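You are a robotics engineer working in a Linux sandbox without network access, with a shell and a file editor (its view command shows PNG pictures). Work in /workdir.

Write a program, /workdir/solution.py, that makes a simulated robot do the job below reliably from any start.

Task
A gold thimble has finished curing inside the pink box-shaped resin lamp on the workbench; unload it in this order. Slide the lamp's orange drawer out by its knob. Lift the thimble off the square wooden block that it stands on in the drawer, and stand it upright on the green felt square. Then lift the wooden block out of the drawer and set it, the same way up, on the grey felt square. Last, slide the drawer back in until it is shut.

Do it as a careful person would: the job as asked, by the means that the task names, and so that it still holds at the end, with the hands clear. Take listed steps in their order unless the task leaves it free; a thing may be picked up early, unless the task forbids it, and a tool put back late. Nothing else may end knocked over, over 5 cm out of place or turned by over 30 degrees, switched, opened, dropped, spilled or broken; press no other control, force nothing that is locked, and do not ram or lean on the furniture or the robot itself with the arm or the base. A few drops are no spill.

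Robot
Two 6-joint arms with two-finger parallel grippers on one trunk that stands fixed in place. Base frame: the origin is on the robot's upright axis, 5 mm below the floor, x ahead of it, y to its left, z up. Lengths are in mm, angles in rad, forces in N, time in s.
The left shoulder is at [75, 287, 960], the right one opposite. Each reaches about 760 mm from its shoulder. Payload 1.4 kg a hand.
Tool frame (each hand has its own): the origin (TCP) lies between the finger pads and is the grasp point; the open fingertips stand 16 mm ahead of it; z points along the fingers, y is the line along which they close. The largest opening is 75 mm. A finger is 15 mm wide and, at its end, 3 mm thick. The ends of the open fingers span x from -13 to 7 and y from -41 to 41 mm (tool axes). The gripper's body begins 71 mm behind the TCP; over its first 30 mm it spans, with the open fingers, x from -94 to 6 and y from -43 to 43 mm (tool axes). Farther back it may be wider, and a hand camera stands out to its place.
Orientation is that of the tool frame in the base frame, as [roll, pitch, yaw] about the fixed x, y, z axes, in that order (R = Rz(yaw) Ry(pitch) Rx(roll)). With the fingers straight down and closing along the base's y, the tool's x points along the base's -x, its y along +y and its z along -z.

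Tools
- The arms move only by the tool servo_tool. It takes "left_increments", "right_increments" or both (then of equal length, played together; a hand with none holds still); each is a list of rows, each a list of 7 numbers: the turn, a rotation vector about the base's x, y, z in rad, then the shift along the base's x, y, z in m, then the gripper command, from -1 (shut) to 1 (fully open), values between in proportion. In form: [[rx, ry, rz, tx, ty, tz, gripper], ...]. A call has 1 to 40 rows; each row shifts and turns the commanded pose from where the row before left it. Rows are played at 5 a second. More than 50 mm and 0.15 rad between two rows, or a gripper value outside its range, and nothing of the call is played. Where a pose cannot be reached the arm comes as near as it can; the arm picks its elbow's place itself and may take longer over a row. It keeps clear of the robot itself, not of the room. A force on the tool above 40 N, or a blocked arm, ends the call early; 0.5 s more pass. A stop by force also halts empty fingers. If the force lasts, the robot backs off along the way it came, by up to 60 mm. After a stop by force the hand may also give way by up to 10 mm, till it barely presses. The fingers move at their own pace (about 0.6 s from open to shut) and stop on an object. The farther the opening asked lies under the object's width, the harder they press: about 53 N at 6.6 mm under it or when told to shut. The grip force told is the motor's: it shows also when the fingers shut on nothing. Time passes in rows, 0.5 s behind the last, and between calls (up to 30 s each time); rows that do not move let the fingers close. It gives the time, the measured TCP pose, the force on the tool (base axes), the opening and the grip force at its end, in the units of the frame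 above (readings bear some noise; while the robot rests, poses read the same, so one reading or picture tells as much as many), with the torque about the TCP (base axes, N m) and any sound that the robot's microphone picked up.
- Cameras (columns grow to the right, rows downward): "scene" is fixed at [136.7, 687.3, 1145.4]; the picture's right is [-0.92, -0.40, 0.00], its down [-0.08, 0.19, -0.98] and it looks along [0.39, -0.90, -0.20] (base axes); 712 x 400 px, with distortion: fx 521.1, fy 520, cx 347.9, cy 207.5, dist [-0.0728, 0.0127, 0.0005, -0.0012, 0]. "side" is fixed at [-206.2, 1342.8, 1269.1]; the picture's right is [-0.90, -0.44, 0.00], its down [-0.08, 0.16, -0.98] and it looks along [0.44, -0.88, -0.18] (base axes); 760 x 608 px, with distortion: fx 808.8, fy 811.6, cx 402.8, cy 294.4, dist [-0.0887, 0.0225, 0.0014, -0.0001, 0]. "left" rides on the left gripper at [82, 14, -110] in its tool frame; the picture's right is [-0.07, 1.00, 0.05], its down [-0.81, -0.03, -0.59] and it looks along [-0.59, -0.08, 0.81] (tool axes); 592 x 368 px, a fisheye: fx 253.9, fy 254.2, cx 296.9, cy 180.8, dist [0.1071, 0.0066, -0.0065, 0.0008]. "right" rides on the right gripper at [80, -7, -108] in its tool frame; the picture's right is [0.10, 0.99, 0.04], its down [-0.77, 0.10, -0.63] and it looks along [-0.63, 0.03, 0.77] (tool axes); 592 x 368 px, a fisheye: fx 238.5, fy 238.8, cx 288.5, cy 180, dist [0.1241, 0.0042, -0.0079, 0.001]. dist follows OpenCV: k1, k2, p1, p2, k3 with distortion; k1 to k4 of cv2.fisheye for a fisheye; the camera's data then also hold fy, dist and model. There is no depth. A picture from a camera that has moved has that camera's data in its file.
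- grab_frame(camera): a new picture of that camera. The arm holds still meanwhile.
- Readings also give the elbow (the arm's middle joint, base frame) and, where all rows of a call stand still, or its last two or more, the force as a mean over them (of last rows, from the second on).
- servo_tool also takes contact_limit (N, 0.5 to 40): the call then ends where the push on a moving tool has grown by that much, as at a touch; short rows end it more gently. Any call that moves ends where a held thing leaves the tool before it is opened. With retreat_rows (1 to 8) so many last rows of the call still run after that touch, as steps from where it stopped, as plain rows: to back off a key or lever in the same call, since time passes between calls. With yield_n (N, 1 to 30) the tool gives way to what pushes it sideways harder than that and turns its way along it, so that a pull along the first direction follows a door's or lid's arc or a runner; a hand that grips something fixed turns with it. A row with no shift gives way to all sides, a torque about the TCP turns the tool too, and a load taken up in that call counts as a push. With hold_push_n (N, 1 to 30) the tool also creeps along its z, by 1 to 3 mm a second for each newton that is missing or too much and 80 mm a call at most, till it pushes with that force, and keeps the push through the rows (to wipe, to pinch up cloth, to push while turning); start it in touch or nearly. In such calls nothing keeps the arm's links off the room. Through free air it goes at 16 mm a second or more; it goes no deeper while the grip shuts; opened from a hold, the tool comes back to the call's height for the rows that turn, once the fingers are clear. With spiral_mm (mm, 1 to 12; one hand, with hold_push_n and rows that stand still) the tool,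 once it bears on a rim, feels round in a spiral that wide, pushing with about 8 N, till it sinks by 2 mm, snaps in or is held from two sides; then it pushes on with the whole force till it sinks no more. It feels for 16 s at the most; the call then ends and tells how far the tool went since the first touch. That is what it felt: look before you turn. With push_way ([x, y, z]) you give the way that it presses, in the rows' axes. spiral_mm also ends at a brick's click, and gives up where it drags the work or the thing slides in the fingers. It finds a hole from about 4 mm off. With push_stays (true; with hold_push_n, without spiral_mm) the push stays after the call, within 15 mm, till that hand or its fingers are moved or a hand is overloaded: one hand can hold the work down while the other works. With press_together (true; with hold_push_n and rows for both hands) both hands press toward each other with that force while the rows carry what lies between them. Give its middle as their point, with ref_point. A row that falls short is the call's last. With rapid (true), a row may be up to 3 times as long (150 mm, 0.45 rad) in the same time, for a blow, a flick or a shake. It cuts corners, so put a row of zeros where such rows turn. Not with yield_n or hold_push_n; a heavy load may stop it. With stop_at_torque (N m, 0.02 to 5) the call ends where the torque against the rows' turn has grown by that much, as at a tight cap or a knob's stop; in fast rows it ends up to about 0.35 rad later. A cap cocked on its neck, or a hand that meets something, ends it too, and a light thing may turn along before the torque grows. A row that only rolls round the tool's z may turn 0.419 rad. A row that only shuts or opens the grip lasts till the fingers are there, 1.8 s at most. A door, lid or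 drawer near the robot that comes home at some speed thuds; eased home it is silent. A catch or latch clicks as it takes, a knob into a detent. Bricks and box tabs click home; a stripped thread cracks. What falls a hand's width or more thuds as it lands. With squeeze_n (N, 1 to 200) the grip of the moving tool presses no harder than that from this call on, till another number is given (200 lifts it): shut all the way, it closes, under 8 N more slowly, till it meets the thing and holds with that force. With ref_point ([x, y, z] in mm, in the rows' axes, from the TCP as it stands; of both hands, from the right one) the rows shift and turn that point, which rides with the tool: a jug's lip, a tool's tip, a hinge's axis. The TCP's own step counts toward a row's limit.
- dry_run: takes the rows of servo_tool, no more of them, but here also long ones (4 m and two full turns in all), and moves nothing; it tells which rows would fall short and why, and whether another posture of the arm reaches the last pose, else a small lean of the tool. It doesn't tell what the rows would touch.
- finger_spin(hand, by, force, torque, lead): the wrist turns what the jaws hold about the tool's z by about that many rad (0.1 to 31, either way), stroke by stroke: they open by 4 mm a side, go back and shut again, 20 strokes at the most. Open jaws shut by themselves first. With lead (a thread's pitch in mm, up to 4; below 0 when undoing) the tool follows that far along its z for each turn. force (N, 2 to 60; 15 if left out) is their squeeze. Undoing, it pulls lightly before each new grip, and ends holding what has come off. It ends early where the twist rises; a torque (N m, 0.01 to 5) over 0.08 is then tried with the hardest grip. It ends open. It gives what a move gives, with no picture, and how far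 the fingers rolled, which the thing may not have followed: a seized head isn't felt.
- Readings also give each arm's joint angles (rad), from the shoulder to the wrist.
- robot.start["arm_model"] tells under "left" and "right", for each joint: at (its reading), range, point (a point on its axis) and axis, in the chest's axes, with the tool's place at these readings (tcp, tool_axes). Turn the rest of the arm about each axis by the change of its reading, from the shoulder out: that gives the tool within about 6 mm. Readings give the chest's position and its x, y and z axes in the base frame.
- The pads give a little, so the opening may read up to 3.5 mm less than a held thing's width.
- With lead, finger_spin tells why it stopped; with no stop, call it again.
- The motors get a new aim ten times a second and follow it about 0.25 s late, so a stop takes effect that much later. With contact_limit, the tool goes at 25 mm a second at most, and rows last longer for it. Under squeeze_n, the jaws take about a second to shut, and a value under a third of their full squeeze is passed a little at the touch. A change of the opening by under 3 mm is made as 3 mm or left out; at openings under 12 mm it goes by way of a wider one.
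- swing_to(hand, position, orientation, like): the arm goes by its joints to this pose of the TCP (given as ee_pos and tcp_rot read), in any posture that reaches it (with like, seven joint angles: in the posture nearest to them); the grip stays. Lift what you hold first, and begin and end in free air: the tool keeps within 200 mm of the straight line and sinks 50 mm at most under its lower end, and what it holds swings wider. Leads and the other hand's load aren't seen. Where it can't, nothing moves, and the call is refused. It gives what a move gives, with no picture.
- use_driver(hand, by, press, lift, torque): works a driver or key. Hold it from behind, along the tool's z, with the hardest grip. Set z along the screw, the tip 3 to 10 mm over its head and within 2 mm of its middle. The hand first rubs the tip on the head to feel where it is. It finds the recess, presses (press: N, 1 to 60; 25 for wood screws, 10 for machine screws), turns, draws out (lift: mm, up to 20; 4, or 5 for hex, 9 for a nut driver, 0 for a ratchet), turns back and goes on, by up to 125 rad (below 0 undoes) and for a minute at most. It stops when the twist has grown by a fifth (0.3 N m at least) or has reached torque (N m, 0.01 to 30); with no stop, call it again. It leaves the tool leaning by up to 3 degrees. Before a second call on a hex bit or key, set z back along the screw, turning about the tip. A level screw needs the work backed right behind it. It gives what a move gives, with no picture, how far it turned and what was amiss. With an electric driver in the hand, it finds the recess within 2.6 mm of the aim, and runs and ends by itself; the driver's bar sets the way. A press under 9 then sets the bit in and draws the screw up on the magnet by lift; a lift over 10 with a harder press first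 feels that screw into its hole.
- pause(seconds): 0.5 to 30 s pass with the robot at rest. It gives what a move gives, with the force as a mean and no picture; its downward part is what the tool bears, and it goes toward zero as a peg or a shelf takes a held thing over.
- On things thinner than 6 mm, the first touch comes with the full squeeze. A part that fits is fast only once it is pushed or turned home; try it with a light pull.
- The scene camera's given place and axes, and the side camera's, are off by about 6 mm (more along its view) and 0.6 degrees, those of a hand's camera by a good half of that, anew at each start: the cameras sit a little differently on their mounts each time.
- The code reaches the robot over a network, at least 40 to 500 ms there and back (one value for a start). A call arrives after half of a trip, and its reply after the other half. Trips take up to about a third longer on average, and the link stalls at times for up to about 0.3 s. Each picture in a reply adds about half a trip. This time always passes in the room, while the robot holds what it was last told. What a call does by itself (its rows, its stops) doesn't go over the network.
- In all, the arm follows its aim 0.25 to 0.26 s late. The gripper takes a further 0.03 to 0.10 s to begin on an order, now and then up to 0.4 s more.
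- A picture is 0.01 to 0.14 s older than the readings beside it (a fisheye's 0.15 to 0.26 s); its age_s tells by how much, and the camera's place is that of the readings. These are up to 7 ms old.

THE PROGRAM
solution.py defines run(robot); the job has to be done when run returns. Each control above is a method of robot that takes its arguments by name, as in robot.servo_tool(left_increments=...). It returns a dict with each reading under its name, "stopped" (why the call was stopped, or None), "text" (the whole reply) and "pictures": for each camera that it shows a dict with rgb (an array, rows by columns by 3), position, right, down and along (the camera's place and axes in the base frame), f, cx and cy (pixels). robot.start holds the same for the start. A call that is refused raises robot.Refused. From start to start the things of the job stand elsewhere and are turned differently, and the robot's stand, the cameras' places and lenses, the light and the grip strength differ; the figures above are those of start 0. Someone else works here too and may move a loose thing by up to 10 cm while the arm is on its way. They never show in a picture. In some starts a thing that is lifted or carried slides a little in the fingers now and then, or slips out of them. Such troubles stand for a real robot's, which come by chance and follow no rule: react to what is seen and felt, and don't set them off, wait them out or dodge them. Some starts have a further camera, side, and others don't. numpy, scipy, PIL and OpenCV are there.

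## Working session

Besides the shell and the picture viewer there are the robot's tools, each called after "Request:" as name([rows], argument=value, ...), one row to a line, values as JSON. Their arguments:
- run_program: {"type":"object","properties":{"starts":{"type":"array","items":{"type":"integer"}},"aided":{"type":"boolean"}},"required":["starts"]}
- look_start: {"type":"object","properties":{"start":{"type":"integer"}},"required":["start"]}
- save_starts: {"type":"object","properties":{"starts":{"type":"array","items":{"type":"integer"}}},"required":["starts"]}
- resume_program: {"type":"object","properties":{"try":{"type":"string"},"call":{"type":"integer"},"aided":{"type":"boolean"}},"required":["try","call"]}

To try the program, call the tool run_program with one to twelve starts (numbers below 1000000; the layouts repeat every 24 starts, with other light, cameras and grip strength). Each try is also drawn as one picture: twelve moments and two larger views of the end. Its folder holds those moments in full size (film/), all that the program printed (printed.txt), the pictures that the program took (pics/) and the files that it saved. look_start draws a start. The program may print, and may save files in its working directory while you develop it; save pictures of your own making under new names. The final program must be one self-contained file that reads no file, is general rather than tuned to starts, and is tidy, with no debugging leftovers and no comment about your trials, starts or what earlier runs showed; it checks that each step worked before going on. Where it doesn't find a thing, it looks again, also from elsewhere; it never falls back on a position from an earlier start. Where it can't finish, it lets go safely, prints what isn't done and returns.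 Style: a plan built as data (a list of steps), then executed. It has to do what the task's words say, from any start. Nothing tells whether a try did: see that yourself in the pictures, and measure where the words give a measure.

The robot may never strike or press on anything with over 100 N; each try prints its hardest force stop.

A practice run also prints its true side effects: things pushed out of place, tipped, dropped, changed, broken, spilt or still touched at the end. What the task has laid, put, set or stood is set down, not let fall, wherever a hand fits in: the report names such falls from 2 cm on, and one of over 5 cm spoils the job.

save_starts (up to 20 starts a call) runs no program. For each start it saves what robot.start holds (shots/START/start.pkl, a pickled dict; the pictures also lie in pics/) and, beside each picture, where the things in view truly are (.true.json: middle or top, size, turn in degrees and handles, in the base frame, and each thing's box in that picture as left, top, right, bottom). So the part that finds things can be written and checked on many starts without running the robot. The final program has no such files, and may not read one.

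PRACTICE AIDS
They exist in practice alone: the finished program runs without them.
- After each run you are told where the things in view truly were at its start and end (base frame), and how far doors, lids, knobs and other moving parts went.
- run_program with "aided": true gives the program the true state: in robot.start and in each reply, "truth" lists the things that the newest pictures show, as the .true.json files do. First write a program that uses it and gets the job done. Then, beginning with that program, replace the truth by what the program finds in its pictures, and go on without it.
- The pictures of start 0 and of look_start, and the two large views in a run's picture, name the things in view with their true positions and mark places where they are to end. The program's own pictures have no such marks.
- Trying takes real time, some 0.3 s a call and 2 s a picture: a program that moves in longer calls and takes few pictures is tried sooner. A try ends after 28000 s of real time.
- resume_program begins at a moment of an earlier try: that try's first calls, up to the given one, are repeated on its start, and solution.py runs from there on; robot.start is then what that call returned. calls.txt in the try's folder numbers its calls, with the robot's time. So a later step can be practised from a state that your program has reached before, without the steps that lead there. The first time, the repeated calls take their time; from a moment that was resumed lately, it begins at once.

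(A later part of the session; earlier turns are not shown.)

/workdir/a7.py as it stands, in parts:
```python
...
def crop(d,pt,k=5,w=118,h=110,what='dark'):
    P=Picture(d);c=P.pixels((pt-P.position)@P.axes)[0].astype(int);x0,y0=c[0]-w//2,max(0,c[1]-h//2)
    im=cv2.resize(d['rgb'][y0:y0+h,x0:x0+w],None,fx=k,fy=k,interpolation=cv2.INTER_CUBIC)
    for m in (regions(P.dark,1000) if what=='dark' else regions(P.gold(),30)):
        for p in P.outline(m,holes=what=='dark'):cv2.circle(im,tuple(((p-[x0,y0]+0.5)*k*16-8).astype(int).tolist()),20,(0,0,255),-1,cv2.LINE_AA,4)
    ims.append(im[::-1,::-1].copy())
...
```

```bash
cd /workdir && for d in runs/062_*; do cmp solution.py $d/solution.py; done; echo same; python - <<'E'
import glob
from PIL import Image, ImageDraw
tiles=[]
for d in sorted(glob.glob('runs/062_*')):
    f=Image.open(sorted(glob.glob(d+'/film/*.png'))[-1]).convert('RGB');W,H=f.size
    t=f.crop((int(W*.12),int(H*.35),int(W*.68),int(H*.92))).resize((520,300),Image.LANCZOS)
    ImageDraw.Draw(t).text((3,3),d[-5:],fill='white');tiles.append(t)
M=Image.new('RGB',(520*3,300*4))
for i,t in enumerate(tiles):M.paste(t,(520*(i%3),300*(i//3)))
M.save('m062.png')
E
tail -n 3 runs/062_*/printed.txt
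```

```text
same
==> runs/062_start14400/printed.txt <==
Done: slide the drawer shut
Done: see that the thimble still stands on its felt
Done: see that the block is still on its felt

==> runs/062_start14402/printed.txt <==
Done: slide the drawer shut
Done: see that the thimble still stands on its felt
Done: see that the block is still on its felt

==> runs/062_start14403/printed.txt <==
Done: slide the drawer shut
Done: see that the thimble still stands on its felt
Done: see that the block is still on its felt

==> runs/062_start14405/printed.txt <==
Done: slide the drawer shut
Done: see that the thimble still stands on its felt
Done: see that the block is still on its felt

==> runs/062_start14407/printed.txt <==
Done: slide the drawer shut
Done: see that the thimble still stands on its felt
Done: see that the block is still on its felt

==> runs/062_start14409/printed.txt <==
Done: slide the drawer shut
Done: see that the thimble still stands on its felt
Done: see that the block is still on its felt

==> runs/062_start14411/printed.txt <==
Done: slide the drawer shut
Done: see that the thimble still stands on its felt
Done: see that the block is still on its felt

==> runs/062_start14412/printed.txt <==
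Done: slide the drawer shut
Done: see that the thimble still stands on its felt
Done: see that the block is still on its felt

==> runs/062_start14415/printed.txt <==
Done: slide the drawer shut
Done: see that the thimble still stands on its felt
Done: see that the block is still on its felt

==> runs/062_start14416/printed.txt <==
Done: slide the drawer shut
Done: see that the thimble still stands on its felt
Done: see that the block is still on its felt

==> runs/062_start14419/printed.txt <==
Done: slide the drawer shut
Done: see that the thimble still stands on its felt
Done: see that the block is still on its felt

==> runs/062_start14421/printed.txt <==
Done: slide the drawer shut
Done: see that the thimble still stands on its felt
Done: see that the block is still on its felt
```

View /workdir/m062.png

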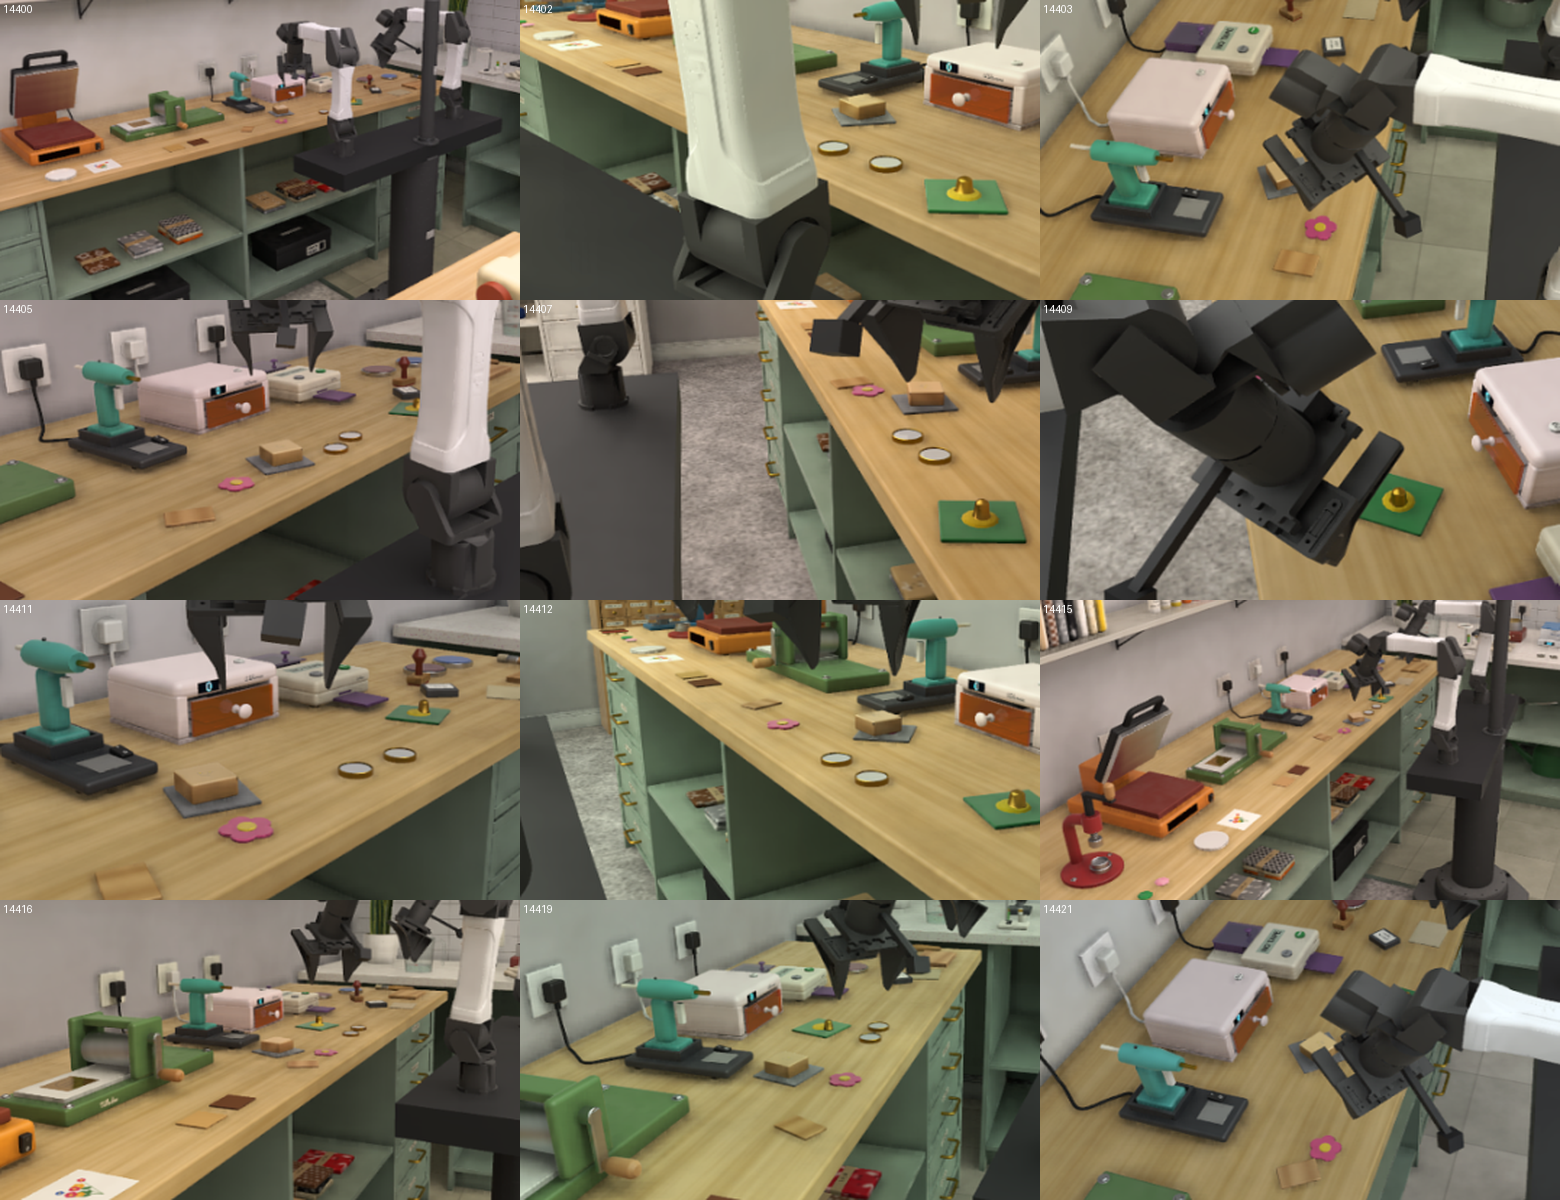

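View /workdir/runs/062_start14419/film.png

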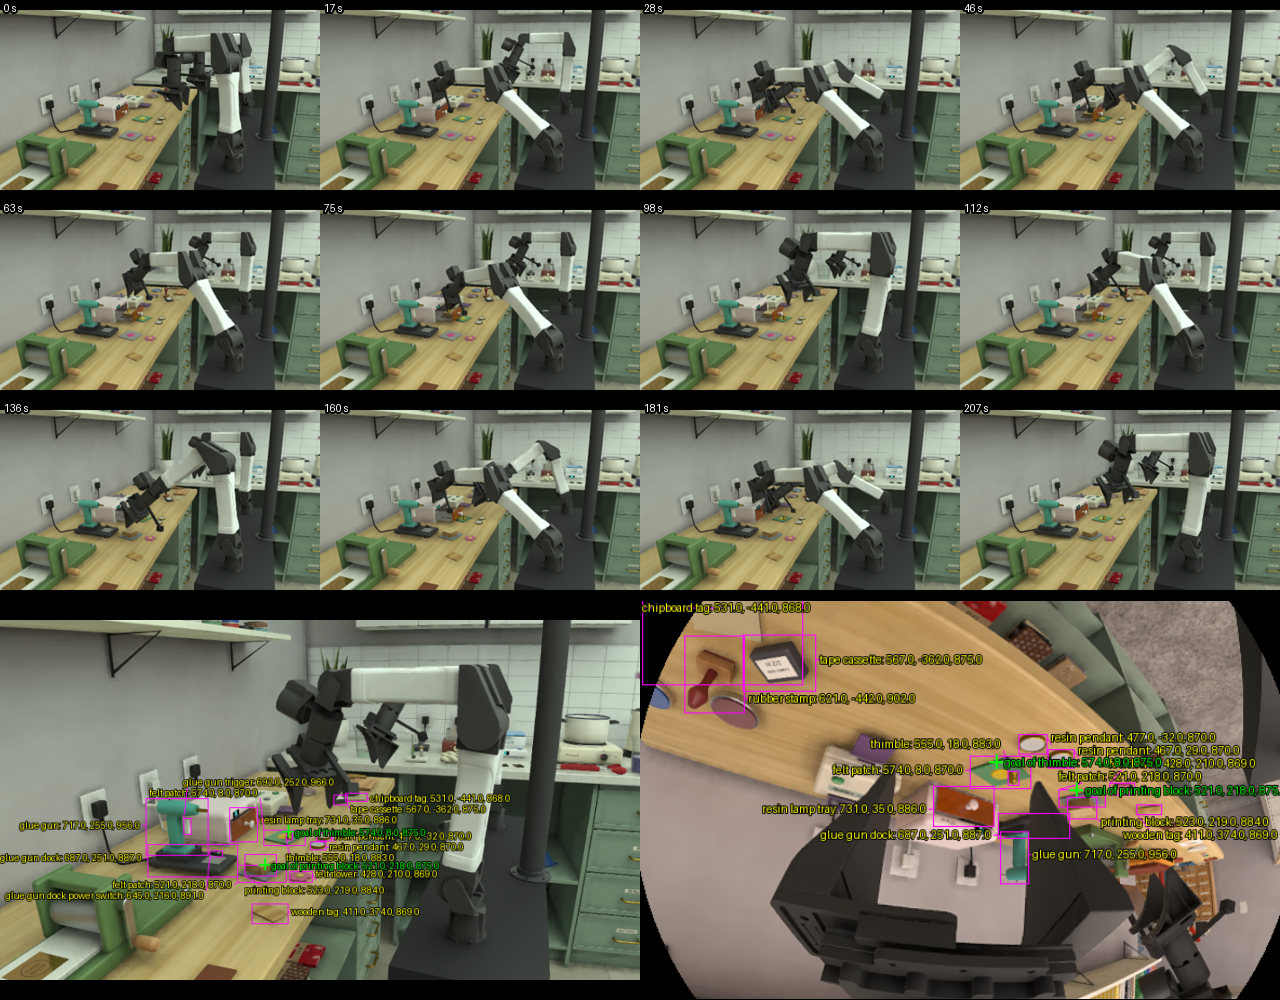

